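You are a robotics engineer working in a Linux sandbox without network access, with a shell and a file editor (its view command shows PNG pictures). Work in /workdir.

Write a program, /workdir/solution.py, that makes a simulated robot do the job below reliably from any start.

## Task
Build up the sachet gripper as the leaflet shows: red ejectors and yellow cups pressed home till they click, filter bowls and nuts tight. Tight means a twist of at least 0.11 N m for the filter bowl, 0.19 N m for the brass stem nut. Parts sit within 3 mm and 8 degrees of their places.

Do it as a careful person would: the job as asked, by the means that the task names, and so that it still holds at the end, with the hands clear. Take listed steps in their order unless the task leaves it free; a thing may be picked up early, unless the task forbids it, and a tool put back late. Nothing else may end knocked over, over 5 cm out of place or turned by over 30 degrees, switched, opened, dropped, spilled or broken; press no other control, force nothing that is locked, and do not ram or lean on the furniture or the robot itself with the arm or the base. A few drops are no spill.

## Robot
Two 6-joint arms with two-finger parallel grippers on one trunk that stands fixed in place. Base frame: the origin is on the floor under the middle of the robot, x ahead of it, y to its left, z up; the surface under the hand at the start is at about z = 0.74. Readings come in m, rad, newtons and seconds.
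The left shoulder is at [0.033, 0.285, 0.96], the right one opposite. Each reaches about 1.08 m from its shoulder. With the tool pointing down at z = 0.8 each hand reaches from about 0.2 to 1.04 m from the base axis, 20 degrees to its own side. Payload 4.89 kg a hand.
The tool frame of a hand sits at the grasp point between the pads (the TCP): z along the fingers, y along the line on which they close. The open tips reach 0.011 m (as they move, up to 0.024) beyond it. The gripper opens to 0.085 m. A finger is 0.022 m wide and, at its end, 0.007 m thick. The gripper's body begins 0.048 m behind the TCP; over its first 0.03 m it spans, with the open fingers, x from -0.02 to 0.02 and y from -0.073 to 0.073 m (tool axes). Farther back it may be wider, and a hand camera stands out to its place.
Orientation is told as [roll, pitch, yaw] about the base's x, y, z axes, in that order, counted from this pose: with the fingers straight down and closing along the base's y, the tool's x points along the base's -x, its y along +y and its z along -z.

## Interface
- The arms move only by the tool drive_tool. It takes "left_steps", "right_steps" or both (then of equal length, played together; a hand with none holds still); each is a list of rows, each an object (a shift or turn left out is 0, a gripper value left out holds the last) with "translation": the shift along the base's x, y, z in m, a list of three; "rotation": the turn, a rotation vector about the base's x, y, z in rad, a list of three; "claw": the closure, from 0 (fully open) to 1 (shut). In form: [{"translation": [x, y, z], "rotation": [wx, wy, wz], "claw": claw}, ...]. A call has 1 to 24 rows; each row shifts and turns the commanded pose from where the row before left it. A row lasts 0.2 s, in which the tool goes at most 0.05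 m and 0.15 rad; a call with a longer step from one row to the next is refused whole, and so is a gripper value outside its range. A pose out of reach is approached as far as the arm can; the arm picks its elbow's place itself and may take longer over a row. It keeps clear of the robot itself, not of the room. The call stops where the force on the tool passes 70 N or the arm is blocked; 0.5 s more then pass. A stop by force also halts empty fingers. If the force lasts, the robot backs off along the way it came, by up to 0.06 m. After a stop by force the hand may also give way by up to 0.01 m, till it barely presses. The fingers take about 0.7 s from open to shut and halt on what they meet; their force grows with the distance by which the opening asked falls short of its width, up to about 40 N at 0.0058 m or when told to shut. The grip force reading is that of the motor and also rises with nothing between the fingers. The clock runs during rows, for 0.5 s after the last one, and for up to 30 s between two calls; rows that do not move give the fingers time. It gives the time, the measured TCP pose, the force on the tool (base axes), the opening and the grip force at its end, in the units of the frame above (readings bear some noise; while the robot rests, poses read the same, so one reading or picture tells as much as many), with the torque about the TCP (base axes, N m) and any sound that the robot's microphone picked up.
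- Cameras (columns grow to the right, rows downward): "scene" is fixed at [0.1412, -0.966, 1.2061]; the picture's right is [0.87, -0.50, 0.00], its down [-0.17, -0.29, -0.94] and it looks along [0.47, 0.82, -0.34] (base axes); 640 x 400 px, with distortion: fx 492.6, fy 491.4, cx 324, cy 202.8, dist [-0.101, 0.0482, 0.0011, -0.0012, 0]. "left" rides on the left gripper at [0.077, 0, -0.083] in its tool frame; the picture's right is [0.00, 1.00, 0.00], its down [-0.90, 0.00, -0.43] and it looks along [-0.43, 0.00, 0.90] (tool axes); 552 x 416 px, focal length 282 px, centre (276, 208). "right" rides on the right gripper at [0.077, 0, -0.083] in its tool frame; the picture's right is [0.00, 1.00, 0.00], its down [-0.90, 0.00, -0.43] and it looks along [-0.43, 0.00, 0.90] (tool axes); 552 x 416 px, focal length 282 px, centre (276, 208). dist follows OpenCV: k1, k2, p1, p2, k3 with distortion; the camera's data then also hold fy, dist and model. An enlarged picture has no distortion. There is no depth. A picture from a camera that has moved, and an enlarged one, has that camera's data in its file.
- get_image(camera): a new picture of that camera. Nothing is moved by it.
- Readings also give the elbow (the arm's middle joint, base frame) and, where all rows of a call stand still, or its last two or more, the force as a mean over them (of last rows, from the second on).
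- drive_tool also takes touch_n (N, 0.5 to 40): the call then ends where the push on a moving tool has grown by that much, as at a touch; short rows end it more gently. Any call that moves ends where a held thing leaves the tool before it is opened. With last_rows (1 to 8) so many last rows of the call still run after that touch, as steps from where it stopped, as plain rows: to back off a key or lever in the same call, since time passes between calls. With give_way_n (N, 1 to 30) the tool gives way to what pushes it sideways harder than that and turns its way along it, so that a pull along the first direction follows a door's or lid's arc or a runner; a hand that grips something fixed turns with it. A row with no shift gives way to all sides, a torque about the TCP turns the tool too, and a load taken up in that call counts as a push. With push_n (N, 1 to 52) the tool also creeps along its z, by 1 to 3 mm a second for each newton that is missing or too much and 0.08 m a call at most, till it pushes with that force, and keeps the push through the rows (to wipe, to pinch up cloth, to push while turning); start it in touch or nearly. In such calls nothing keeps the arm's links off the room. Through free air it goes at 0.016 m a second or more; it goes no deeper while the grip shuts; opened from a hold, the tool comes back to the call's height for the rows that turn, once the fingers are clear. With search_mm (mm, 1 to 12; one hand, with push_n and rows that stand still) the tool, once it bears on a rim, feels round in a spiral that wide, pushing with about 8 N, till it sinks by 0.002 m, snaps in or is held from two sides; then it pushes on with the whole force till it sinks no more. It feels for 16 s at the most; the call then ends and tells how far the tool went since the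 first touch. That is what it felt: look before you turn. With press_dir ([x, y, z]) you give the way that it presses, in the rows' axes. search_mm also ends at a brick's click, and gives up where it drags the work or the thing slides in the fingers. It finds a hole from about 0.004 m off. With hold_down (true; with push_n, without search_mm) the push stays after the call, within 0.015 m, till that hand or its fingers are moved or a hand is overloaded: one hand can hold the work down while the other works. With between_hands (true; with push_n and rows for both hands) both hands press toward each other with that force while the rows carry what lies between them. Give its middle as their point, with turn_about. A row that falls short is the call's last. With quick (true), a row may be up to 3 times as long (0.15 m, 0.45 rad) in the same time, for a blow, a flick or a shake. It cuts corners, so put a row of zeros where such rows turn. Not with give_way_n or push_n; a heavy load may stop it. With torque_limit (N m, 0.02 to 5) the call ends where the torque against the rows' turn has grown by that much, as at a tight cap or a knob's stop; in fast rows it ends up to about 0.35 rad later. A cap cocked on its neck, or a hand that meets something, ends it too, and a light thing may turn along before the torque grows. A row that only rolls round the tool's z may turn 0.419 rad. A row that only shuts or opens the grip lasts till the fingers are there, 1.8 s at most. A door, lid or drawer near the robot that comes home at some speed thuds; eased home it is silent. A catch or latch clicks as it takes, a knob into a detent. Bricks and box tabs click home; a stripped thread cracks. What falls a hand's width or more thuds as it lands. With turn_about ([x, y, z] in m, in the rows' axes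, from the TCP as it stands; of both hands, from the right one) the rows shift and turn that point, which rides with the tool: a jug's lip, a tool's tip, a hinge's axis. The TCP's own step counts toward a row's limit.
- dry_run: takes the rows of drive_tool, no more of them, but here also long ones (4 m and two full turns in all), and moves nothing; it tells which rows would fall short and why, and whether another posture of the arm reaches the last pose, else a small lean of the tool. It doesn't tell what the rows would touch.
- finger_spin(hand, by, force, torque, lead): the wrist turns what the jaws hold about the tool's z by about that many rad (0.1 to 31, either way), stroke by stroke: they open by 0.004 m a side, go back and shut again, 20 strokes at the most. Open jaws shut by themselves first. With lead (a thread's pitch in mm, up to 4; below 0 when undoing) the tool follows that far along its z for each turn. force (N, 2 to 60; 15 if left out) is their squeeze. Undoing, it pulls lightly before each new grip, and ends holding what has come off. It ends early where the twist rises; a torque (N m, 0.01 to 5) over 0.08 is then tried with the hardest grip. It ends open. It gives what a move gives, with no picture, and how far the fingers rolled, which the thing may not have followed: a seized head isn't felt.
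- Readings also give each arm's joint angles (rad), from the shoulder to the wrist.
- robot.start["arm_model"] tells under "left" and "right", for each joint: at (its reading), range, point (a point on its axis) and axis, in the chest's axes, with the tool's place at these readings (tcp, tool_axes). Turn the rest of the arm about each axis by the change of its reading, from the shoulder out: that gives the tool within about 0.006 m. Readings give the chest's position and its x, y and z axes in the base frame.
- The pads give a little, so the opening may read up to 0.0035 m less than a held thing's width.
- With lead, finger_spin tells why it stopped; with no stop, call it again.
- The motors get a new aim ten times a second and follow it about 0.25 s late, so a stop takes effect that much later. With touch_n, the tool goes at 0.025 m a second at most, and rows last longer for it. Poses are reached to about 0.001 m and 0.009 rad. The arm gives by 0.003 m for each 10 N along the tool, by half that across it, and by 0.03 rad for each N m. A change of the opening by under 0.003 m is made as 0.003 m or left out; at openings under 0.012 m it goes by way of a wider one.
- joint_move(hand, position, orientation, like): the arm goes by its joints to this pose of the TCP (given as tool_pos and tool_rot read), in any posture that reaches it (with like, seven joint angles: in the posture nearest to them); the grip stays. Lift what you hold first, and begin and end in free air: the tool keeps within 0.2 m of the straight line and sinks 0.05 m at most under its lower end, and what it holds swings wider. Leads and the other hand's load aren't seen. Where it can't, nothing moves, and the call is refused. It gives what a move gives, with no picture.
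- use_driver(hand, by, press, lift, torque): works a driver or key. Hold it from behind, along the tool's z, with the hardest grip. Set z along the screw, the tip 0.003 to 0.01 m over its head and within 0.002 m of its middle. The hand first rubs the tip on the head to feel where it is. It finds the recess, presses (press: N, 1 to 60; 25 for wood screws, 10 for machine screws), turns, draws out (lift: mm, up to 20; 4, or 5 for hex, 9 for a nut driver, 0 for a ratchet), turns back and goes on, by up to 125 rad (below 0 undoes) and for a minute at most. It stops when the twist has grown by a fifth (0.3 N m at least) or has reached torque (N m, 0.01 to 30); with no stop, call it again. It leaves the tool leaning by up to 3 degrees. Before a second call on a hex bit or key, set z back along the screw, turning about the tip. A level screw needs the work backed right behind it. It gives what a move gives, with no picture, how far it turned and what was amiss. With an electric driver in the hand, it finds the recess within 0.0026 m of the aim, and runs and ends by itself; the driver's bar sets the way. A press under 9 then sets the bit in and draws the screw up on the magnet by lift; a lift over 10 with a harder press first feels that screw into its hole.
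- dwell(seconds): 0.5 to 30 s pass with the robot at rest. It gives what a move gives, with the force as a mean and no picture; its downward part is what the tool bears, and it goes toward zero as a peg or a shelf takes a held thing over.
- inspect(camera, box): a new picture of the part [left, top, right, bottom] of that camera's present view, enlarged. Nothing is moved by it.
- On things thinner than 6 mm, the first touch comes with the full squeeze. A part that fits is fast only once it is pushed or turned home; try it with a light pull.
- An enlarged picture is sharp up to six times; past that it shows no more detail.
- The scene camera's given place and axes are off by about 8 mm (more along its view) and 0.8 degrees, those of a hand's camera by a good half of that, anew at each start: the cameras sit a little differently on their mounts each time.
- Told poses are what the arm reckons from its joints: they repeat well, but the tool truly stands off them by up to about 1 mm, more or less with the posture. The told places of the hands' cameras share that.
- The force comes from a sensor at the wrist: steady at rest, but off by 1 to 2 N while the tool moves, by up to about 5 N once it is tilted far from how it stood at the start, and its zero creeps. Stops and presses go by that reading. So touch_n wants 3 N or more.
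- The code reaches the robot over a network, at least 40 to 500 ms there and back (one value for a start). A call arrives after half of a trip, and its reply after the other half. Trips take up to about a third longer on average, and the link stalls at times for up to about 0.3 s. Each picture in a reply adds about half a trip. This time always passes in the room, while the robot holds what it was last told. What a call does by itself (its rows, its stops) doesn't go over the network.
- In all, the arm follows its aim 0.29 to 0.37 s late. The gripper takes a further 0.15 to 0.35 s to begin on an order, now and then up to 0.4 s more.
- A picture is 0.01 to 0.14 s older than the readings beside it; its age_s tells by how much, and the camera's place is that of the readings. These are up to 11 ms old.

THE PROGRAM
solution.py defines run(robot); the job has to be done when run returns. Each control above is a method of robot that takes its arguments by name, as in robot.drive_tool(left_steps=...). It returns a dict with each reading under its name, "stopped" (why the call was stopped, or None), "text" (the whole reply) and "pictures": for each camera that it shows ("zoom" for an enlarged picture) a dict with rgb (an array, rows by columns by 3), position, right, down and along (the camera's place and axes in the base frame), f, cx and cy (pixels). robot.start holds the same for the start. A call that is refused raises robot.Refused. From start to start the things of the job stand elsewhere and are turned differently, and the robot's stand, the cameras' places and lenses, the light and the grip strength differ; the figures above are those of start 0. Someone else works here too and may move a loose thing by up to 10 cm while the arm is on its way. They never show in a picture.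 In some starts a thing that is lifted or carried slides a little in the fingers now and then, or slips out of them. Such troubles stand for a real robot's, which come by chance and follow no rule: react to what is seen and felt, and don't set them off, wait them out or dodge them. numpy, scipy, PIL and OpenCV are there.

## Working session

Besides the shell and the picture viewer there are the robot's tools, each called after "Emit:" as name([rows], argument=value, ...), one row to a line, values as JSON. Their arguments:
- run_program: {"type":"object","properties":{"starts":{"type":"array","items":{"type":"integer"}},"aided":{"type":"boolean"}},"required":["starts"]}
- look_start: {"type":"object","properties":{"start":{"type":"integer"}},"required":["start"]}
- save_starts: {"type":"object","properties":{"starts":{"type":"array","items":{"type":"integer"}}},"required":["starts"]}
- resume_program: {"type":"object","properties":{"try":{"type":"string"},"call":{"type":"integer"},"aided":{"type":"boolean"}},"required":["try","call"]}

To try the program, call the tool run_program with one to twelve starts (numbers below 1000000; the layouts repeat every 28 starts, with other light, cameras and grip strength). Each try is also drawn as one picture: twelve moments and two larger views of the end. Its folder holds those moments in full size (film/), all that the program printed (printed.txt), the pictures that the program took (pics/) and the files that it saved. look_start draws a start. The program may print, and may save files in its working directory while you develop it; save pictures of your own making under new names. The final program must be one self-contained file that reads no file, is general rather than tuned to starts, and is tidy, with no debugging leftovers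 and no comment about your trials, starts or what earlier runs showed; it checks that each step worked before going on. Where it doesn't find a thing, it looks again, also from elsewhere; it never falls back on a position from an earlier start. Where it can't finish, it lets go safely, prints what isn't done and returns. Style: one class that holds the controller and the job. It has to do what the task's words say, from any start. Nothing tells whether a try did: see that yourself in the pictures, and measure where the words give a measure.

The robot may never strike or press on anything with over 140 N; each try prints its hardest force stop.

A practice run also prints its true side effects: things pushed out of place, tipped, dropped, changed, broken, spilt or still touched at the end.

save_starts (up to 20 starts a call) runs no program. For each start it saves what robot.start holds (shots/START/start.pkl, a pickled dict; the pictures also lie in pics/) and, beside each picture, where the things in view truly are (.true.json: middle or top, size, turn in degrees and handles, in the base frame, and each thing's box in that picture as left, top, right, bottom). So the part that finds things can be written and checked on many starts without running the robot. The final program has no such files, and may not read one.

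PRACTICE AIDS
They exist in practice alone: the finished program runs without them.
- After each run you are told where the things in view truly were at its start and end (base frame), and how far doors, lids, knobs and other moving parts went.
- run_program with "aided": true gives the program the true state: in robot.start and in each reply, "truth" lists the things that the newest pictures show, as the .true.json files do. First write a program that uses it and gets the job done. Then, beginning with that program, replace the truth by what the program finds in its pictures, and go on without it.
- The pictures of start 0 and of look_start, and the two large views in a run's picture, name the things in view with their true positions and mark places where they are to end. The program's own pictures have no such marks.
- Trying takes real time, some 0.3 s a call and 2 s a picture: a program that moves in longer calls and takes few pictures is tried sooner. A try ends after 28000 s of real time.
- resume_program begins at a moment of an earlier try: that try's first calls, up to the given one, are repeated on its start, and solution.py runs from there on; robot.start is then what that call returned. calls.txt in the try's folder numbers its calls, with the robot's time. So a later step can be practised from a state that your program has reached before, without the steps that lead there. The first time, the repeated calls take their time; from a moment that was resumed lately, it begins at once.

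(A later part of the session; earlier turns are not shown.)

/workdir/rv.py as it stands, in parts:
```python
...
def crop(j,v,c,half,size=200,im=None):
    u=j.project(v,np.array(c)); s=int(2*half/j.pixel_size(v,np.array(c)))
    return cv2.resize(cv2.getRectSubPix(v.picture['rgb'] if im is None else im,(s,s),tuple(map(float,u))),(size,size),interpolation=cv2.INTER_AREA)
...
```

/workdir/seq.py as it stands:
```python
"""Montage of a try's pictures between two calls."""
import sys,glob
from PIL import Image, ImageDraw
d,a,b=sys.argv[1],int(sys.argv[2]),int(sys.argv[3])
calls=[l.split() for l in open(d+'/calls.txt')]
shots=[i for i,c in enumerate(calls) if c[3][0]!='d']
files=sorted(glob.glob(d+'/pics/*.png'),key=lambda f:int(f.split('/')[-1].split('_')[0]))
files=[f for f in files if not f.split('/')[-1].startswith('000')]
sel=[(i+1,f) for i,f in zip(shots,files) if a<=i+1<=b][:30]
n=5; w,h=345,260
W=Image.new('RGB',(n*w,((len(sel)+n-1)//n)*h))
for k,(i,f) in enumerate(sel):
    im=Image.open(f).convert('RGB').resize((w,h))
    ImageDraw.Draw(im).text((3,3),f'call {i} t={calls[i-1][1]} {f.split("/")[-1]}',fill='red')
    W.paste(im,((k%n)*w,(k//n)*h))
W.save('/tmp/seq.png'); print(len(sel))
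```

Emit:
run_program(starts=[200,201,202,203,204,205,206,207,208,209,210,211], aided=false)

```text
start 200: the program ran to its end; ended at 1053 s after 517 calls; force stops 0; side effects: none; picture: runs/032_start200/film.png
truly, at the start (base frame, m): filter element middle [0.788, -0.135, 0.758], turned -97.0 degrees; spacer sleeve middle [0.744, 0.139, 0.751], turned 1.0 degrees; filter element middle [0.46, -0.022, 0.758], turned -67.0 degrees; spacer sleeve middle [0.442, 0.203, 0.751], turned 1.0 degrees; filter element middle [0.377, -0.013, 0.758], turned -57.0 degrees; spacer sleeve middle [0.552, 0.322, 0.751], turned 89.0 degrees; backing plate middle [0.556, -0.35, 0.756], turned -90.0 degrees; ejector cartridge middle [0.525, -0.009, 0.758], turned 67.0 degrees; filter bowl middle [0.711, -0.026, 0.765], turned -60.0 degrees; brass stem nut middle [0.492, -0.354, 0.747], turned -104.0 degrees; bellows cup middle [0.452, -0.149, 0.755], turned 86.0 degrees; ejector cartridge middle [0.539, -0.13, 0.758], turned 37.0 degrees; filter bowl middle [0.479, -0.074, 0.765], turned 81.0 degrees; brass stem nut middle [0.664, -0.29, 0.747], turned -27.0 degrees; bellows cup middle [0.737, -0.361, 0.755], turned -56.0 degrees; ejector cartridge middle [0.696, 0.361, 0.758], turned -126.0 degrees
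truly, at the end (base frame, m): filter element middle [0.67, -0.185, 0.813], turned -95.0 degrees; spacer sleeve middle [0.586, -0.185, 0.806], turned 1.0 degrees; filter element middle [0.67, -0.1, 0.813], turned -52.0 degrees; spacer sleeve middle [0.586, -0.015, 0.806], turned 69.0 degrees; backing plate middle [0.586, -0.1, 0.821], turned -90.0 degrees; ejector cartridge middle [0.628, -0.1, 0.797], turned 71.0 degrees; filter bowl middle [0.67, -0.1, 0.82], turned -75.0 degrees; ejector cartridge middle [0.628, -0.185, 0.797], turned 43.0 degrees; filter bowl middle [0.67, -0.185, 0.82], turned 86.0 degrees; brass stem nut middle [0.586, -0.1, 0.832], turned -46.0 degrees; bellows cup middle [0.586, -0.1, 0.856], turned -63.0 degrees; tie rod nut middle [0.553, -0.59, 0.751], turned -90.0 degrees; tie rod nut middle [0.553, -0.65, 0.751], turned -90.0 degrees; tie rod nut middle [0.618, -0.59, 0.751], turned -90.0 degrees; tie rod nut middle [0.618, -0.65, 0.751], turned -90.0 degrees; cylinder head middle [0.582, -0.74, 0.759], turned -90.0 degrees

start 201: the program ran to its end; ended at 1111 s after 537 calls; force stops 0; side effects: none; picture: runs/032_start201/film.png
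truly, at the start (base frame, m): filter element middle [0.774, 0.281, 0.758], turned -54.0 degrees; spacer sleeve middle [0.824, 0.137, 0.751], turned -36.0 degrees; filter element middle [0.763, -0.056, 0.758], turned -110.0 degrees; spacer sleeve middle [0.54, 0.097, 0.751], turned 19.0 degrees; filter element middle [0.552, -0.144, 0.758], turned -23.0 degrees; spacer sleeve middle [0.875, -0.042, 0.751], turned -60.0 degrees; backing plate middle [0.644, -0.322, 0.756], turned -60.0 degrees; ejector cartridge middle [0.491, 0.06, 0.758], turned 42.0 degrees; filter bowl middle [0.574, -0.101, 0.765], turned -172.0 degrees; brass stem nut middle [0.416, -0.234, 0.747], turned 105.0 degrees; bellows cup middle [0.47, -0.148, 0.755], turned -65.0 degrees; ejector cartridge middle [0.572, 0.162, 0.758], turned 134.0 degrees; filter bowl middle [0.549, 0.214, 0.765], turned -55.0 degrees; brass stem nut middle [0.845, -0.263, 0.747], turned 51.0 degrees; bellows cup middle [0.502, -0.069, 0.755], turned -60.0 degrees; ejector cartridge middle [0.772, -0.015, 0.758], turned 121.0 degrees
truly, at the end (base frame, m): filter element middle [0.72, 0.035, 0.813], turned -59.0 degrees; filter element middle [0.72, -0.05, 0.813], turned -111.0 degrees; filter element middle [0.72, -0.135, 0.813], turned -28.0 degrees; spacer sleeve middle [0.636, -0.135, 0.806], turned -41.0 degrees; backing plate middle [0.636, -0.05, 0.821], turned -90.0 degrees; ejector cartridge middle [0.678, -0.05, 0.797], turned 46.0 degrees; filter bowl middle [0.72, -0.135, 0.82], turned -172.0 degrees; brass stem nut middle [0.636, 0.035, 0.832], turned 93.0 degrees; bellows cup middle [0.636, -0.05, 0.856], turned -68.0 degrees; filter bowl middle [0.72, -0.05, 0.82], turned -50.0 degrees; brass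 stem nut middle [0.636, -0.05, 0.832], turned 35.0 degrees; bellows cup middle [0.636, 0.035, 0.856], turned -57.0 degrees; ejector cartridge middle [0.678, -0.135, 0.797], turned 121.0 degrees; filter bowl middle [0.72, 0.035, 0.82], turned 174.0 degrees; brass stem nut middle [0.636, -0.135, 0.832], turned -170.0 degrees; bellows cup middle [0.636, -0.135, 0.856], turned 150.0 degrees

start 202: the program ran to its end; ended at 1240 s after 568 calls; force stops 0; side effects: none; picture: runs/032_start202/film.png
truly, at the start (base frame, m): filter element middle [0.438, 0.061, 0.758], turned 116.0 degrees; spacer sleeve middle [0.508, -0.03, 0.751], turned -60.0 degrees; filter element middle [0.713, -0.154, 0.758], turned -60.0 degrees; spacer sleeve middle [0.577, -0.073, 0.751], turned -70.0 degrees; filter element middle [0.381, -0.017, 0.758], turned 140.0 degrees; spacer sleeve middle [0.751, -0.176, 0.751], turned -123.0 degrees; backing plate middle [0.484, -0.42, 0.756], turned -105.0 degrees; ejector cartridge middle [0.526, 0.159, 0.758], turned -11.0 degrees; filter bowl middle [0.47, -0.204, 0.765], turned 4.0 degrees; brass stem nut middle [0.443, -0.154, 0.747], turned -16.0 degrees; bellows cup middle [0.692, -0.2, 0.755], turned -65.0 degrees; ejector cartridge middle [0.672, -0.025, 0.758], turned 71.0 degrees; filter bowl middle [0.513, 0.226, 0.765], turned -106.0 degrees; brass stem nut middle [0.751, -0.339, 0.747], turned -7.0 degrees; bellows cup middle [0.592, -0.611, 0.755], turned 4.0 degrees; ejector cartridge middle [0.498, -0.278, 0.758], turned 68.0 degrees
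truly, at the end (base frame, m): filter element middle [0.62, -0.115, 0.813], turned 116.0 degrees; spacer sleeve middle [0.536, -0.115, 0.806], turned -100.0 degrees; spacer sleeve middle [0.536, -0.201, 0.806], turned 10.0 degrees; filter element middle [0.62, -0.2, 0.813], turned 140.0 degrees; spacer sleeve middle [0.535, -0.285, 0.806], turned -123.0 degrees; backing plate middle [0.536, -0.2, 0.821], turned -90.0 degrees; ejector cartridge middle [0.578, -0.115, 0.797], turned 4.0 degrees; filter bowl middle [0.62, -0.285, 0.82], turned -11.0 degrees; brass stem nut middle [0.536, -0.115, 0.832], turned -35.0 degrees; bellows cup middle [0.536, -0.115, 0.856], turned -50.0 degrees; filter bowl middle [0.62, -0.115, 0.82], turned -107.0 degrees; brass stem nut middle [0.536, -0.2, 0.832], turned -20.0 degrees; bellows cup middle [0.536, -0.285, 0.856], turned 10.0 degrees; ejector cartridge middle [0.578, -0.285, 0.797], turned 68.0 degrees; filter bowl middle [0.62, -0.2, 0.82], turned 52.0 degrees; brass stem nut middle [0.536, -0.285, 0.832], turned 116.0 degrees

start 203: the program ran to its end; ended at 1141 s after 559 calls; force stops 0; side effects: none; picture: runs/032_start203/film.png
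truly, at the start (base frame, m): filter element middle [0.625, -0.112, 0.758], turned -114.0 degrees; spacer sleeve middle [0.66, 0.142, 0.751], turned 30.0 degrees; filter element middle [0.503, -0.028, 0.758], turned -148.0 degrees; spacer sleeve middle [0.562, -0.007, 0.751], turned -48.0 degrees; filter element middle [0.694, 0.061, 0.758], turned -164.0 degrees; spacer sleeve middle [0.63, 0.002, 0.751], turned -134.0 degrees; backing plate middle [0.437, -0.411, 0.756], turned -67.0 degrees; ejector cartridge middle [0.412, -0.101, 0.758], turned -158.0 degrees; filter bowl middle [0.724, 0.106, 0.765], turned -64.0 degrees; brass stem nut middle [0.713, -0.193, 0.747], turned -35.0 degrees; bellows cup middle [0.62, -0.344, 0.755], turned -40.0 degrees; ejector cartridge middle [0.637, -0.249, 0.758], turned -173.0 degrees; filter bowl middle [0.611, -0.072, 0.765], turned -78.0 degrees; brass stem nut middle [0.5, -0.273, 0.747], turned -98.0 degrees; bellows cup middle [0.668, -0.403, 0.755], turned -173.0 degrees; ejector cartridge middle [0.706, -0.115, 0.758], turned -24.0 degrees
truly, at the end (base frame, m): filter element middle [0.57, -0.235, 0.813], turned -107.0 degrees; spacer sleeve middle [0.486, -0.065, 0.806], turned -41.0 degrees; filter element middle [0.57, -0.15, 0.813], turned -149.0 degrees; spacer sleeve middle [0.486, -0.15, 0.806], turned 2.0 degrees; filter element middle [0.57, -0.065, 0.813], turned -163.0 degrees; spacer sleeve middle [0.486, -0.236, 0.806], turned -114.0 degrees; backing plate middle [0.486, -0.15, 0.821], turned -90.0 degrees; ejector cartridge middle [0.528, -0.065, 0.797], turned -142.0 degrees; filter bowl middle [0.57, -0.065, 0.82], turned -69.0 degrees; brass stem nut middle [0.486, -0.065, 0.832], turned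 -48.0 degrees; bellows cup middle [0.486, -0.065, 0.856], turned -35.0 degrees; ejector cartridge middle [0.528, -0.235, 0.797], turned -176.0 degrees; filter bowl middle [0.57, -0.15, 0.82], turned -107.0 degrees; ejector cartridge middle [0.528, -0.15, 0.797], turned -20.0 degrees; filter bowl middle [0.57, -0.235, 0.82], turned -155.0 degrees; brass stem nut middle [0.486, -0.235, 0.832], turned -129.0 degrees

start 204: the program ran to its end; ended at 1081 s after 515 calls; force stops 0; side effects: none; picture: runs/032_start204/film.png
truly, at the start (base frame, m): filter element middle [0.82, 0.254, 0.758], turned -174.0 degrees; spacer sleeve middle [0.751, 0.113, 0.751], turned -15.0 degrees; filter element middle [0.675, -0.254, 0.758], turned 167.0 degrees; spacer sleeve middle [0.489, -0.034, 0.751], turned 11.0 degrees; filter element middle [0.661, 0.041, 0.758], turned 18.0 degrees; spacer sleeve middle [0.748, -0.161, 0.751], turned 80.0 degrees; backing plate middle [0.543, -0.311, 0.756], turned -86.0 degrees; ejector cartridge middle [0.497, 0.216, 0.758], turned -134.0 degrees; filter bowl middle [0.437, 0.011, 0.765], turned -138.0 degrees; brass stem nut middle [0.721, -0.045, 0.747], turned -69.0 degrees; bellows cup middle [0.786, -0.387, 0.755], turned -167.0 degrees; ejector cartridge middle [0.74, 0.153, 0.758], turned -96.0 degrees; filter bowl middle [0.529, -0.078, 0.765], turned -11.0 degrees; brass stem nut middle [0.857, -0.401, 0.747], turned -3.0 degrees; bellows cup middle [0.765, -0.237, 0.755], turned 68.0 degrees; ejector cartridge middle [0.82, 0.2, 0.758], turned -150.0 degrees
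truly, at the end (base frame, m): filter element middle [0.67, -0.015, 0.813], turned -169.0 degrees; spacer sleeve middle [0.586, -0.015, 0.806], turned -39.0 degrees; filter element middle [0.67, -0.185, 0.813], turned 162.0 degrees; spacer sleeve middle [0.586, -0.1, 0.806], turned 42.0 degrees; filter element middle [0.67, -0.101, 0.813], turned 18.0 degrees; spacer sleeve middle [0.586, -0.185, 0.806], turned 59.0 degrees; backing plate middle [0.586, -0.1, 0.821], turned -90.0 degrees; ejector cartridge middle [0.628, -0.015, 0.797], turned -119.0 degrees; filter bowl middle [0.67, -0.185, 0.82], turned -132.0 degrees; brass stem nut middle [0.586, -0.015, 0.832], turned -166.0 degrees; bellows cup middle [0.586, -0.185, 0.856], turned -172.0 degrees; ejector cartridge middle [0.628, -0.1, 0.797], turned -71.0 degrees; filter bowl middle [0.67, -0.1, 0.82], turned -11.0 degrees; brass stem nut middle [0.586, -0.1, 0.832], turned -24.0 degrees; bellows cup middle [0.586, -0.015, 0.856], turned 73.0 degrees; ejector cartridge middle [0.628, -0.185, 0.797], turned -157.0 degrees

start 205: the program ran to its end; ended at 1244 s after 505 calls; force stops 0; side effects: none; picture: runs/032_start205/film.png
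truly, at the start (base frame, m): filter element middle [0.757, 0.071, 0.758], turned 121.0 degrees; spacer sleeve middle [0.49, -0.162, 0.751], turned 115.0 degrees; filter element middle [0.75, -0.048, 0.758], turned -169.0 degrees; spacer sleeve middle [0.383, 0.12, 0.751], turned 34.0 degrees; filter element middle [0.499, 0.201, 0.758], turned -99.0 degrees; spacer sleeve middle [0.645, 0.187, 0.751], turned -155.0 degrees; backing plate middle [0.533, -0.525, 0.756], turned -109.0 degrees; ejector cartridge middle [0.492, 0.047, 0.758], turned 51.0 degrees; filter bowl middle [0.722, -0.185, 0.765], turned -117.0 degrees; brass stem nut middle [0.443, -0.178, 0.747], turned -156.0 degrees; bellows cup middle [0.753, -0.455, 0.755], turned -117.0 degrees; ejector cartridge middle [0.733, -0.104, 0.758], turned 19.0 degrees; filter bowl middle [0.84, 0.062, 0.765], turned -166.0 degrees; brass stem nut middle [0.421, -0.441, 0.747], turned -45.0 degrees; bellows cup middle [0.436, -0.266, 0.755], turned 176.0 degrees; ejector cartridge middle [0.678, -0.093, 0.758], turned 142.0 degrees
truly, at the end (base frame, m): filter element middle [0.62, -0.25, 0.813], turned 115.0 degrees; spacer sleeve middle [0.536, -0.335, 0.806], turned 134.0 degrees; filter element middle [0.62, -0.335, 0.813], turned -174.0 degrees; spacer sleeve middle [0.536, -0.25, 0.806], turned 33.0 degrees; filter element middle [0.62, -0.165, 0.813], turned -94.0 degrees; spacer sleeve middle [0.536, -0.165, 0.806], turned 125.0 degrees; backing plate middle [0.537, -0.25, 0.821], turned -90.0 degrees; ejector cartridge middle [0.578, -0.165, 0.797], turned 56.0 degrees; filter bowl middle [0.62, -0.335, 0.82], turned -127.0 degrees; brass stem nut middle [0.536, -0.165, 0.832], turned -168.0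 degrees; bellows cup middle [0.536, -0.25, 0.856], turned -111.0 degrees; ejector cartridge middle [0.578, -0.335, 0.797], turned 54.0 degrees; filter bowl middle [0.62, -0.25, 0.82], turned -164.0 degrees; brass stem nut middle [0.536, -0.335, 0.832], turned -63.0 degrees; bellows cup middle [0.536, -0.165, 0.856], turned -178.0 degrees; ejector cartridge middle [0.578, -0.25, 0.797], turned 168.0 degrees

start 206: the program ran to its end; ended at 1200 s after 573 calls; force stops 0; side effects: none; picture: runs/032_start206/film.png
truly, at the start (base frame, m): filter element middle [0.73, 0.302, 0.758], turned -139.0 degrees; spacer sleeve middle [0.504, 0.023, 0.751], turned -74.0 degrees; filter element middle [0.723, 0.184, 0.758], turned 166.0 degrees; spacer sleeve middle [0.68, -0.133, 0.751], turned 99.0 degrees; filter element middle [0.727, 0.064, 0.758], turned -58.0 degrees; spacer sleeve middle [0.837, 0.225, 0.751], turned 72.0 degrees; backing plate middle [0.501, -0.304, 0.756], turned -95.0 degrees; ejector cartridge middle [0.591, 0.319, 0.758], turned 1.0 degrees; filter bowl middle [0.455, 0.228, 0.765], turned 4.0 degrees; brass stem nut middle [0.677, -0.399, 0.747], turned -82.0 degrees; bellows cup middle [0.657, -0.188, 0.755], turned -42.0 degrees; ejector cartridge middle [0.645, 0.022, 0.758], turned 154.0 degrees; filter bowl middle [0.481, 0.133, 0.765], turned -76.0 degrees; brass stem nut middle [0.467, -0.101, 0.747], turned -93.0 degrees; bellows cup middle [0.769, -0.165, 0.755], turned 6.0 degrees; ejector cartridge middle [0.405, -0.044, 0.758], turned 129.0 degrees
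truly, at the end (base frame, m): filter element middle [0.62, -0.015, 0.813], turned -139.0 degrees; filter element middle [0.62, -0.1, 0.813], turned 166.0 degrees; spacer sleeve middle [0.535, -0.185, 0.806], turned 130.0 degrees; filter element middle [0.62, -0.185, 0.813], turned -58.0 degrees; backing plate middle [0.536, -0.101, 0.821], turned -90.0 degrees; ejector cartridge middle [0.578, -0.015, 0.797], turned 16.0 degrees; filter bowl middle [0.62, -0.015, 0.82], turned 4.0 degrees; brass stem nut middle [0.536, -0.1, 0.832], turned -97.0 degrees; bellows cup middle [0.536, -0.185, 0.856], turned -61.0 degrees; ejector cartridge middle [0.578, -0.1, 0.797], turned 130.0 degrees; filter bowl middle [0.62, -0.1, 0.82], turned -86.0 degrees; brass stem nut middle [0.536, -0.015, 0.832], turned -108.0 degrees; bellows cup middle [0.536, -0.015, 0.856], turned 3.0 degrees; ejector cartridge middle [0.578, -0.185, 0.797], turned 129.0 degrees; filter bowl middle [0.62, -0.185, 0.82], turned -133.0 degrees; brass stem nut middle [0.536, -0.185, 0.832], turned 171.0 degrees

start 207: the program ran to its end; ended at 1322 s after 574 calls; force stops 0; side effects: none; picture: runs/032_start207/film.png
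truly, at the start (base frame, m): filter element middle [0.614, 0.005, 0.758], turned -149.0 degrees; spacer sleeve middle [0.603, -0.064, 0.751], turned -55.0 degrees; filter element middle [0.656, 0.129, 0.758], turned 130.0 degrees; spacer sleeve middle [0.874, -0.038, 0.751], turned -15.0 degrees; filter element middle [0.533, -0.09, 0.758], turned -56.0 degrees; spacer sleeve middle [0.656, -0.227, 0.751], turned -72.0 degrees; backing plate middle [0.567, -0.276, 0.756], turned -95.0 degrees; ejector cartridge middle [0.794, 0.255, 0.758], turned 18.0 degrees; filter bowl middle [0.569, 0.141, 0.765], turned 89.0 degrees; brass stem nut middle [0.836, -0.236, 0.747], turned -164.0 degrees; bellows cup middle [0.758, -0.475, 0.755], turned -174.0 degrees; ejector cartridge middle [0.823, -0.044, 0.758], turned 50.0 degrees; filter bowl middle [0.836, 0.197, 0.765], turned 172.0 degrees; brass stem nut middle [0.612, -0.439, 0.747], turned 81.0 degrees; bellows cup middle [0.79, -0.298, 0.755], turned -62.0 degrees; ejector cartridge middle [0.859, -0.085, 0.758], turned -42.0 degrees
truly, at the end (base frame, m): filter element middle [0.77, -0.1, 0.813], turned -143.0 degrees; spacer sleeve middle [0.686, -0.1, 0.806], turned -31.0 degrees; filter element middle [0.77, -0.015, 0.813], turned 125.0 degrees; spacer sleeve middle [0.686, -0.016, 0.806], turned -9.0 degrees; filter element middle [0.77, -0.186, 0.813], turned -62.0 degrees; spacer sleeve middle [0.686, -0.185, 0.806], turned -77.0 degrees; backing plate middle [0.686, -0.101, 0.821], turned -90.0 degrees; ejector cartridge middle [0.728, -0.015, 0.797], turned 34.0 degrees; filter bowl middle [0.77, -0.185, 0.82], turned 89.0 degrees; brass stem nut middle [0.686, -0.1, 0.832], turned 179.0 degrees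; bellows cup middle [0.686, -0.185, 0.856], turned -174.0 degrees; ejector cartridge middle [0.728, -0.1, 0.797], turned 36.0 degrees; filter bowl middle [0.77, -0.015, 0.82], turned 167.0 degrees; brass stem nut middle [0.686, -0.185, 0.832], turned 66.0 degrees; bellows cup middle [0.686, -0.015, 0.856], turned -61.0 degrees; ejector cartridge middle [0.728, -0.185, 0.797], turned -6.0 degrees

start 208: the program ran to its end; ended at 1107 s after 517 calls; force stops 0; side effects: none; picture: runs/032_start208/film.png
truly, at the start (base frame, m): filter element middle [0.707, 0.142, 0.758], turned 6.0 degrees; spacer sleeve middle [0.547, 0.291, 0.751], turned -20.0 degrees; filter element middle [0.593, 0.039, 0.758], turned 132.0 degrees; spacer sleeve middle [0.459, 0.202, 0.751], turned 129.0 degrees; filter element middle [0.673, 0.094, 0.758], turned 175.0 degrees; spacer sleeve middle [0.52, 0.044, 0.751], turned -50.0 degrees; backing plate middle [0.539, -0.369, 0.756], turned -88.0 degrees; ejector cartridge middle [0.365, 0.073, 0.758], turned 27.0 degrees; filter bowl middle [0.71, -0.03, 0.765], turned -55.0 degrees; brass stem nut middle [0.337, -0.306, 0.747], turned 133.0 degrees; bellows cup middle [0.753, -0.506, 0.755], turned 134.0 degrees; ejector cartridge middle [0.627, 0.332, 0.758], turned 22.0 degrees; filter bowl middle [0.355, 0.29, 0.765], turned 34.0 degrees; brass stem nut middle [0.696, -0.345, 0.747], turned 70.0 degrees; bellows cup middle [0.618, -0.386, 0.755], turned -76.0 degrees; ejector cartridge middle [0.347, -0.06, 0.758], turned 106.0 degrees
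truly, at the end (base frame, m): filter element middle [0.62, -0.186, 0.813], turned 11.0 degrees; spacer sleeve middle [0.536, -0.015, 0.806], turned -90.0 degrees; filter element middle [0.62, -0.101, 0.813], turned 132.0 degrees; spacer sleeve middle [0.536, -0.101, 0.806], turned 129.0 degrees; filter element middle [0.62, -0.015, 0.813], turned 170.0 degrees; spacer sleeve middle [0.536, -0.186, 0.806], turned 0.0 degrees; backing plate middle [0.536, -0.101, 0.821], turned -90.0 degrees; ejector cartridge middle [0.578, -0.1, 0.797], turned 27.0 degrees; filter bowl middle [0.62, -0.1, 0.82], turned -55.0 degrees; brass stem nut middle [0.536, -0.015, 0.832], turned 116.0 degrees; bellows cup middle [0.536, -0.1, 0.856], turned 131.0 degrees; ejector cartridge middle [0.578, -0.015, 0.797], turned 38.0 degrees; filter bowl middle [0.62, -0.015, 0.82], turned 34.0 degrees; brass stem nut middle [0.536, -0.185, 0.832], turned 59.0 degrees; bellows cup middle [0.536, -0.185, 0.856], turned -80.0 degrees; ejector cartridge middle [0.578, -0.185, 0.797], turned 107.0 degrees

start 209: the program ran to its end; ended at 1595 s after 699 calls; force stops 0; side effects: none; picture: runs/032_start209/film.png
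truly, at the start (base frame, m): filter element middle [0.703, 0.057, 0.758], turned -155.0 degrees; spacer sleeve middle [0.386, -0.083, 0.751], turned -117.0 degrees; filter element middle [0.415, -0.271, 0.758], turned -43.0 degrees; spacer sleeve middle [0.651, 0.037, 0.751], turned -113.0 degrees; filter element middle [0.62, -0.053, 0.758], turned -172.0 degrees; spacer sleeve middle [0.689, 0.144, 0.751], turned 99.0 degrees; backing plate middle [0.529, -0.413, 0.756], turned -91.0 degrees; ejector cartridge middle [0.4, 0.195, 0.758], turned -91.0 degrees; filter bowl middle [0.408, -0.025, 0.765], turned -176.0 degrees; brass stem nut middle [0.606, -0.387, 0.747], turned -161.0 degrees; bellows cup middle [0.672, -0.027, 0.755], turned -116.0 degrees; ejector cartridge middle [0.599, -0.09, 0.758], turned -119.0 degrees; filter bowl middle [0.641, -0.14, 0.765], turned 4.0 degrees; brass stem nut middle [0.641, -0.523, 0.747], turned 118.0 degrees; bellows cup middle [0.425, -0.226, 0.755], turned -168.0 degrees; ejector cartridge middle [0.653, -0.078, 0.758], turned 112.0 degrees
truly, at the end (base frame, m): filter element middle [0.57, -0.115, 0.813], turned -151.0 degrees; spacer sleeve middle [0.485, -0.285, 0.806], turned 162.0 degrees; filter element middle [0.569, -0.285, 0.813], turned -39.0 degrees; spacer sleeve middle [0.485, -0.2, 0.806], turned -126.0 degrees; filter element middle [0.57, -0.2, 0.813], turned -166.0 degrees; spacer sleeve middle [0.485, -0.115, 0.806], turned 90.0 degrees; backing plate middle [0.499, -0.201, 0.812], turned -90.0 degrees; ejector cartridge middle [0.528, -0.115, 0.797], turned -95.0 degrees; filter bowl middle [0.57, -0.115, 0.82], turned 164.0 degrees; brass stem nut middle [0.606, -0.387, 0.747], turned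 -161.0 degrees; bellows cup middle [0.672, -0.027, 0.755], turned -116.0 degrees; ejector cartridge middle [0.528, -0.2, 0.797], turned -136.0 degrees; filter bowl middle [0.57, -0.285, 0.82], turned -8.0 degrees; brass stem nut middle [0.641, -0.523, 0.747], turned 118.0 degrees; bellows cup middle [0.425, -0.226, 0.755], turned -168.0 degrees; ejector cartridge middle [0.528, -0.285, 0.797], turned 157.0 degrees
Stopped: a backing plate could not be fitted. Not fitted: 1 x backing plate, 3 x stem nut, 3 x cup

start 210: the program ran to its end; ended at 1203 s after 531 calls; force stops 0; side effects: none; picture: runs/032_start210/film.png
truly, at the start (base frame, m): filter element middle [0.444, 0.003, 0.758], turned -107.0 degrees; spacer sleeve middle [0.496, 0.229, 0.751], turned -157.0 degrees; filter element middle [0.487, 0.005, 0.758], turned 45.0 degrees; spacer sleeve middle [0.709, 0.156, 0.751], turned 39.0 degrees; filter element middle [0.659, -0.099, 0.758], turned -32.0 degrees; spacer sleeve middle [0.416, 0.155, 0.751], turned 77.0 degrees; backing plate middle [0.489, -0.31, 0.756], turned -94.0 degrees; ejector cartridge middle [0.664, 0.093, 0.758], turned -49.0 degrees; filter bowl middle [0.644, 0.036, 0.765], turned 71.0 degrees; brass stem nut middle [0.722, -0.075, 0.747], turned -126.0 degrees; bellows cup middle [0.59, 0.024, 0.755], turned 11.0 degrees; ejector cartridge middle [0.436, -0.128, 0.758], turned -101.0 degrees; filter bowl middle [0.343, 0.142, 0.765], turned 117.0 degrees; brass stem nut middle [0.479, -0.064, 0.747], turned -127.0 degrees; bellows cup middle [0.349, -0.253, 0.755], turned 55.0 degrees; ejector cartridge middle [0.388, 0.019, 0.758], turned -96.0 degrees
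truly, at the end (base frame, m): spacer sleeve middle [0.535, -0.185, 0.806], turned 38.0 degrees; filter element middle [0.62, -0.185, 0.813], turned 41.0 degrees; spacer sleeve middle [0.536, -0.1, 0.806], turned 77.0 degrees; backing plate middle [0.536, -0.1, 0.821], turned -90.0 degrees; ejector cartridge middle [0.578, -0.015, 0.797], turned -64.0 degrees; filter bowl middle [0.62, -0.1, 0.82], turned 72.0 degrees; brass stem nut middle [0.536, -0.1, 0.832], turned -143.0 degrees; bellows cup middle [0.536, -0.015, 0.856], turned 13.0 degrees; ejector cartridge middle [0.578, -0.185, 0.797], turned -87.0 degrees; filter bowl middle [0.62, -0.185, 0.82], turned 111.0 degrees; brass stem nut middle [0.536, -0.015, 0.832], turned -148.0 degrees; bellows cup middle [0.536, -0.1, 0.856], turned 58.0 degrees; ejector cartridge middle [0.578, -0.1, 0.797], turned -100.0 degrees; filter bowl middle [0.62, -0.015, 0.82], turned 162.0 degrees; brass stem nut middle [0.536, -0.185, 0.832], turned -130.0 degrees; bellows cup middle [0.536, -0.185, 0.856], turned -80.0 degrees

start 211: the program ran to its end; ended at 1619 s after 741 calls; force stops 0; side effects: none; picture: runs/032_start211/film.png
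truly, at the start (base frame, m): filter element middle [0.856, -0.085, 0.758], turned -109.0 degrees; spacer sleeve middle [0.674, 0.297, 0.751], turned -74.0 degrees; filter element middle [0.593, -0.113, 0.758], turned 128.0 degrees; spacer sleeve middle [0.83, 0.078, 0.751], turned -103.0 degrees; filter element middle [0.646, 0.051, 0.758], turned -59.0 degrees; spacer sleeve middle [0.64, -0.201, 0.751], turned -21.0 degrees; backing plate middle [0.645, -0.416, 0.756], turned -102.0 degrees; ejector cartridge middle [0.652, 0.203, 0.758], turned -152.0 degrees; filter bowl middle [0.624, 0.15, 0.765], turned -97.0 degrees; brass stem nut middle [0.844, -0.216, 0.747], turned -95.0 degrees; bellows cup middle [0.574, -0.581, 0.755], turned -59.0 degrees; ejector cartridge middle [0.952, 0.224, 0.758], turned -88.0 degrees; filter bowl middle [0.643, -0.032, 0.765], turned 34.0 degrees; brass stem nut middle [0.823, -0.459, 0.747], turned -2.0 degrees; bellows cup middle [0.782, -0.372, 0.755], turned 99.0 degrees; ejector cartridge middle [0.51, -0.128, 0.758], turned 135.0 degrees
truly, at the end (base frame, m): filter element middle [0.77, -0.151, 0.813], turned -109.0 degrees; spacer sleeve middle [0.686, -0.065, 0.806], turned -75.0 degrees; filter element middle [0.77, -0.236, 0.813], turned 128.0 degrees; spacer sleeve middle [0.686, -0.15, 0.806], turned -122.0 degrees; filter element middle [0.77, -0.066, 0.813], turned -59.0 degrees; spacer sleeve middle [0.686, -0.235, 0.806], turned 0.0 degrees; backing plate middle [0.686, -0.15, 0.821], turned -90.0 degrees; ejector cartridge middle [0.728, -0.065, 0.797], turned -156.0 degrees; filter bowl middle [0.77, -0.065, 0.82], turned -102.0 degrees; brass stem nut middle [0.686, -0.065, 0.832], turned -105.0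 degrees; bellows cup middle [0.574, -0.581, 0.755], turned -59.0 degrees; ejector cartridge middle [0.728, -0.235, 0.797], turned -65.0 degrees; filter bowl middle [0.77, -0.15, 0.82], turned 35.0 degrees; brass stem nut middle [0.686, -0.235, 0.832], turned -17.0 degrees; bellows cup middle [0.782, -0.372, 0.755], turned 99.0 degrees; ejector cartridge middle [0.728, -0.15, 0.797], turned 151.0 degrees
Stopped: a stem nut could not be fitted. Not fitted: 1 x stem nut, 3 x cup
```

```bash
cd /workdir; ls -d runs/* | tail -12; cat endview.py events.py
```

```text
runs/032_start200
runs/032_start201
runs/032_start202
runs/032_start203
runs/032_start204
runs/032_start205
runs/032_start206
runs/032_start207
runs/032_start208
runs/032_start209
runs/032_start210
runs/032_start211
import sys,glob
from PIL import Image, ImageDraw
run=sys.argv[1]
ds=sorted(glob.glob(f'runs/{run}_start*'),key=lambda d:int(d.split('start')[1]))
W=Image.new('RGB',(4*450,((len(ds)+3)//4)*360))
for i,d in enumerate(ds):
    f=sorted(glob.glob(d+'/film/*.png'))[-1]
    im=Image.open(f).convert('RGB')
    import numpy as np
    a=np.asarray(im).astype(int)
    g=(a[...,1]>a[...,0]+30)&(a[...,1]>a[...,2]+15)
    y=(a[...,0]>a[...,2]+60)&(a[...,1]>a[...,2]+60)&(abs(a[...,0]-a[...,1])<35)
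    ys,xs=np.nonzero(y)
    cx,cy=(int(np.median(xs)),int(np.median(ys))) if len(xs) else (im.width//2,im.height//2)
    c=im.crop((cx-65,cy-50,cx+85,cy+70)).resize((450,360),Image.LANCZOS)
    ImageDraw.Draw(c).text((4,4),d.split('/')[-1],fill='red')
    W.paste(c,((i%4)*450,(i//4)*360))
W.save('/tmp/end.png'); print(im.size)
"""Montage of the three-view examinations in a try."""
import sys,glob,re
from PIL import Image, ImageDraw
run=sys.argv[1]; rows=[]
for s in sys.argv[2:]:
    d=f'runs/{run}_start{s}'
    calls=[l.split() for l in open(d+'/calls.txt')]
    code=''.join({'d':'.','g':'G','i':'z'}[c[3][0]] for c in calls)
    shots=[i for i,c in enumerate(code) if c!='.']
    files=sorted(glob.glob(d+'/pics/*.png'),key=lambda f:int(f.split('/')[-1].split('_')[0]))
    files=[f for f in files if not f.split('/')[-1].startswith('000')]
    print(s,len(shots),len(files))
    if len(shots)!=len(files): continue
    pic=dict(zip(shots,files))
    for m in re.finditer(r'(z\.{1,2}){3,}G',code):
        if m.start()<62: continue
        zs=[i for i in range(m.start(),m.end()) if code[i]=='z']
        before=[i for i in shots if i<zs[-3]][-3:]
        rows.append((s,calls[zs[0]][1],[(i+1,pic[i]) for i in before+zs[-3:]]))
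W=Image.new('RGB',(6*276,len(rows)*208))
for r,(s,t,fs) in enumerate(rows):
    for k,(n,f) in enumerate(fs):
        im=Image.open(f).convert('RGB').resize((276,208))
        ImageDraw.Draw(im).text((3,3),f's{s} t={t} call {n}',fill='red')
        W.paste(im,(k*276,r*208))
W.save('/tmp/ev.png'); print(len(rows))
```

```bash
cd /workdir && python3 events.py 032 209 && head -3 runs/032_start209/calls.txt && ls runs/032_start209 runs/032_start209/film
```

```text
209 198 198
28
1 1.8 s drive_tool
2 2.2 s get_image
3 5.0 s drive_tool
runs/032_start209:
calls.txt
film
film.png
pics
printed.txt
solution.py

runs/032_start209/film:
00_0s.png
01_45s.png
02_83s.png
03_154s.png
04_263s.png
05_364s.png
06_561s.png
07_739s.png
08_914s.png
09_1136s.png
10_1332s.png
11_1595s.png
```

View /workdir/runs/032_start209/film.png

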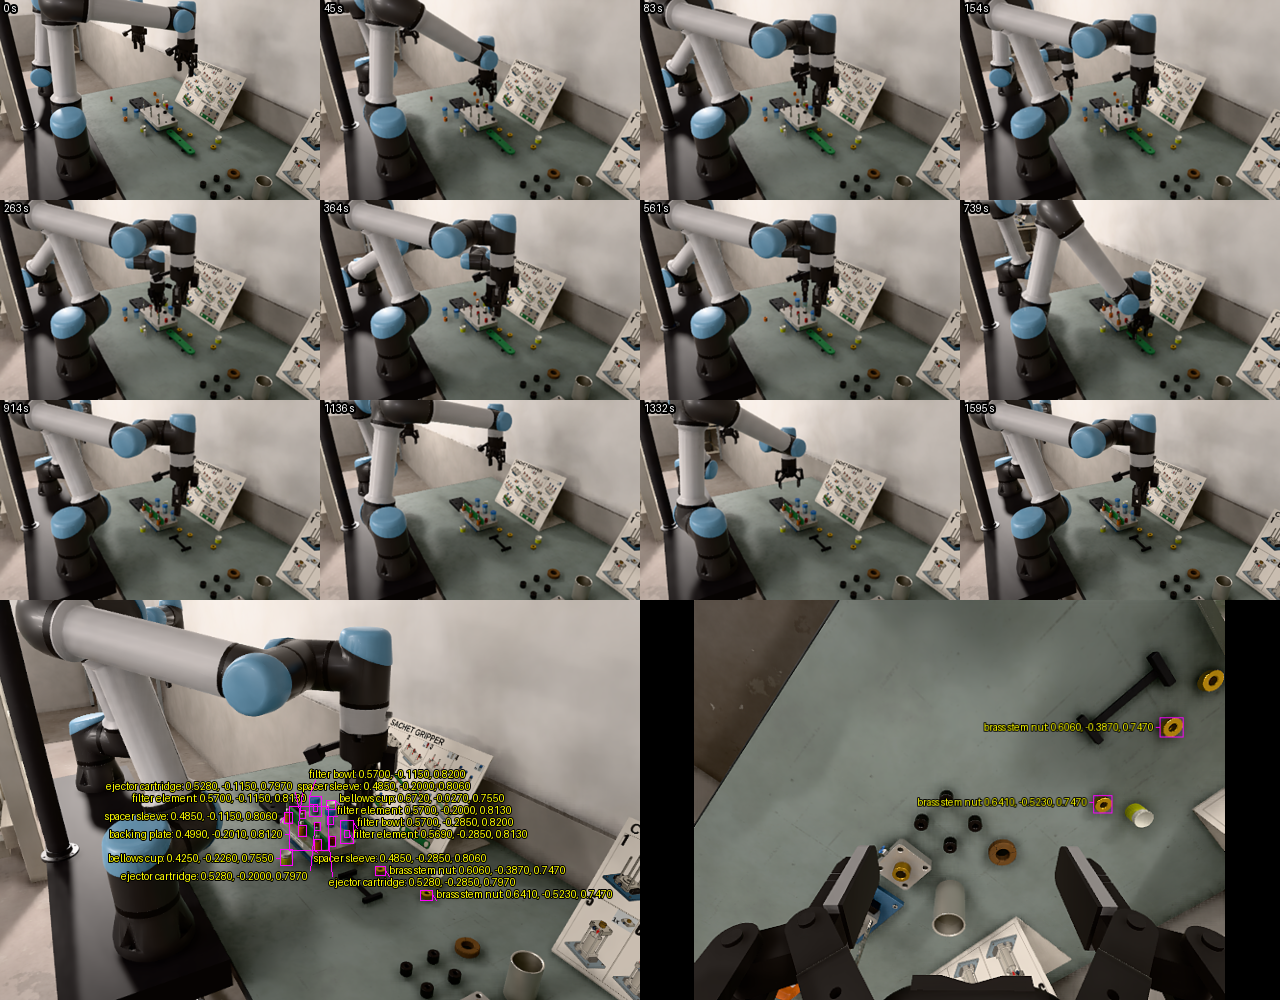

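```bash
cd /workdir && awk '$2>725 && $2<830' runs/032_start209/calls.txt | awk '{printf "%s:%s:%s ", $1,$2,substr($4,1,3)}'; echo; n=$(awk '$2>728{print $1; exit}' runs/032_start209/calls.txt); python3 seq.py runs/032_start209 $n $((n+60))
```

```text
312:728.1:dri 313:730.4:dri 314:730.8:get 315:733.6:dri 316:739.5:dri 317:740.0:ins 318:742.1:dri 319:743.9:dri 320:746.2:dri 321:748.3:dri 322:750.7:dri 323:752.9:dri 324:754.8:dri 325:756.2:dri 326:757.6:dri 327:761.1:dri 328:761.5:get 329:766.4:dri 330:766.8:get 331:769.4:dri 332:769.9:ins 333:774.3:dri 334:774.8:ins 335:779.0:dri 336:779.5:ins 337:782.5:dri 338:783.0:get 339:785.6:dri 340:788.7:dri 341:789.2:ins 342:791.9:dri 343:794.2:dri 344:796.3:dri 345:797.8:dri 346:799.0:dri 347:801.2:dri 348:801.6:ins 349:805.9:dri 350:806.4:ins 351:810.7:dri 352:811.1:ins 353:814.6:dri 354:815.1:get 355:818.0:dri 356:821.1:dri 357:821.5:ins 358:824.2:dri 359:826.1:dri 360:828.0:dri 361:829.5:dri 
18
```

View /tmp/seq.png

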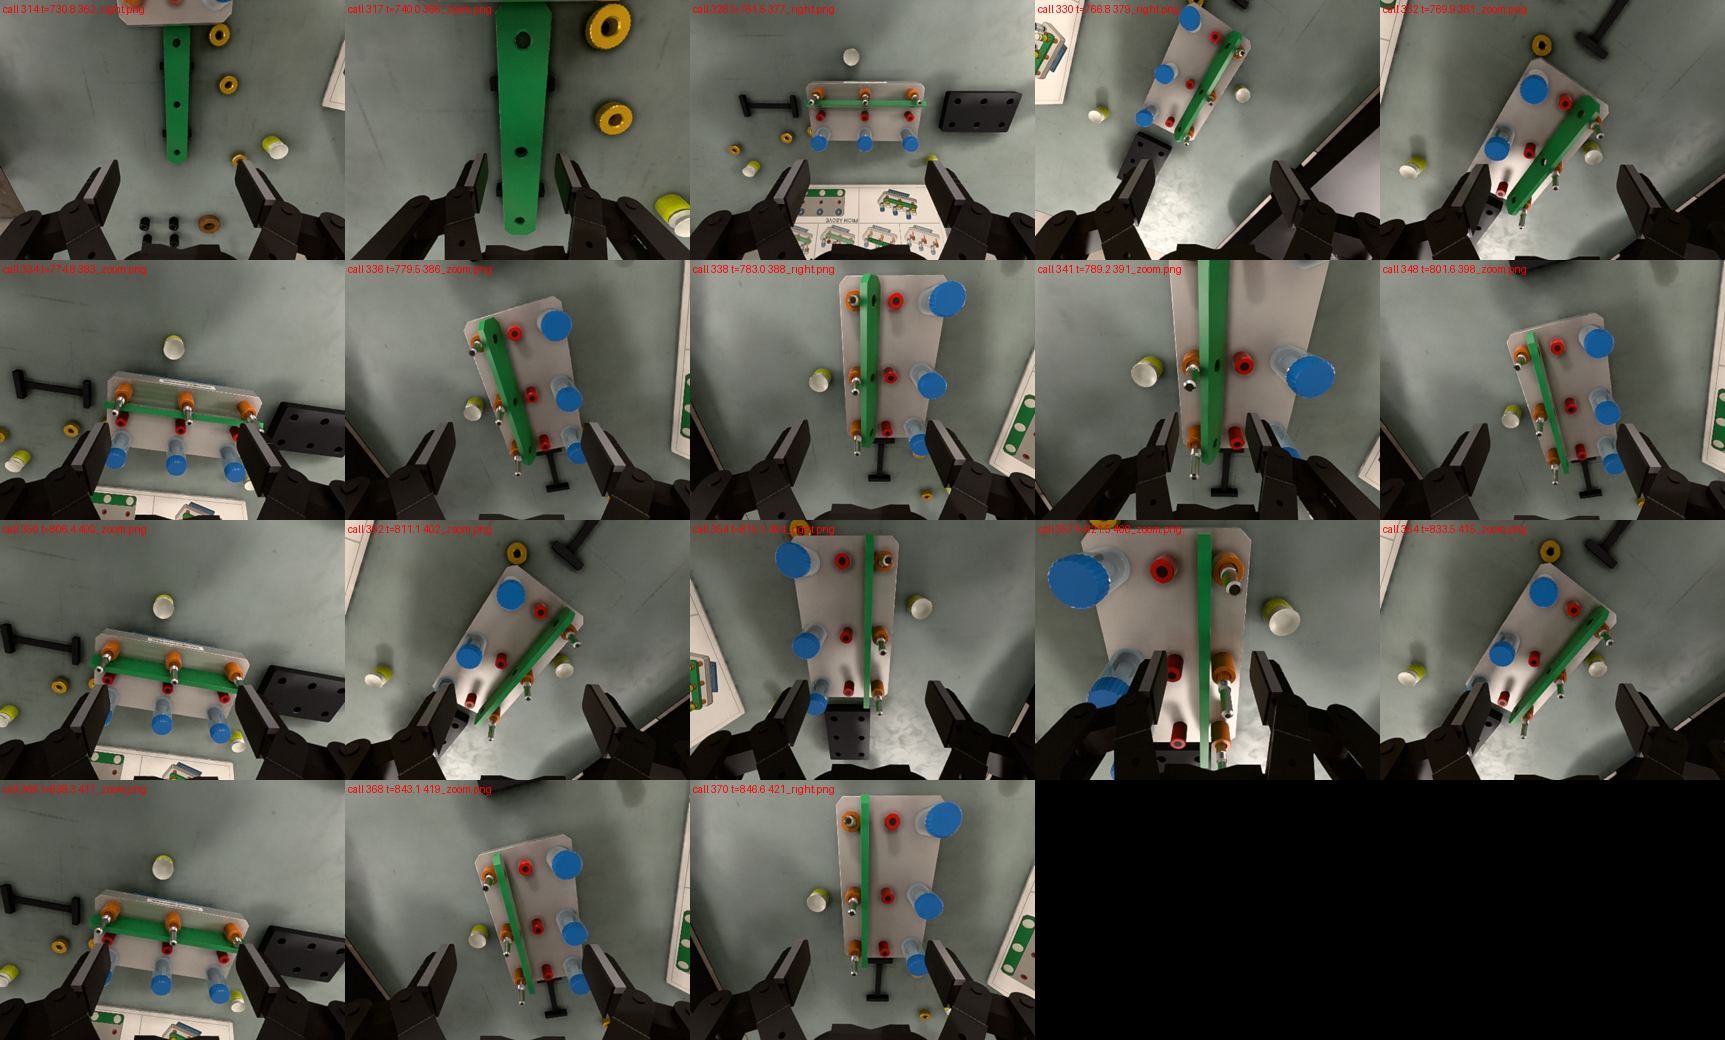

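```bash
cd /workdir && python3 events.py 032 211 && python3 - <<'E'
from PIL import Image
im=Image.open('/tmp/ev.png'); print(im.size); im.crop((0,0,im.width,min(im.height,208*6))).save('/tmp/ev.png')
E
```

```text
211 172 172
16
(1656, 3328)
```

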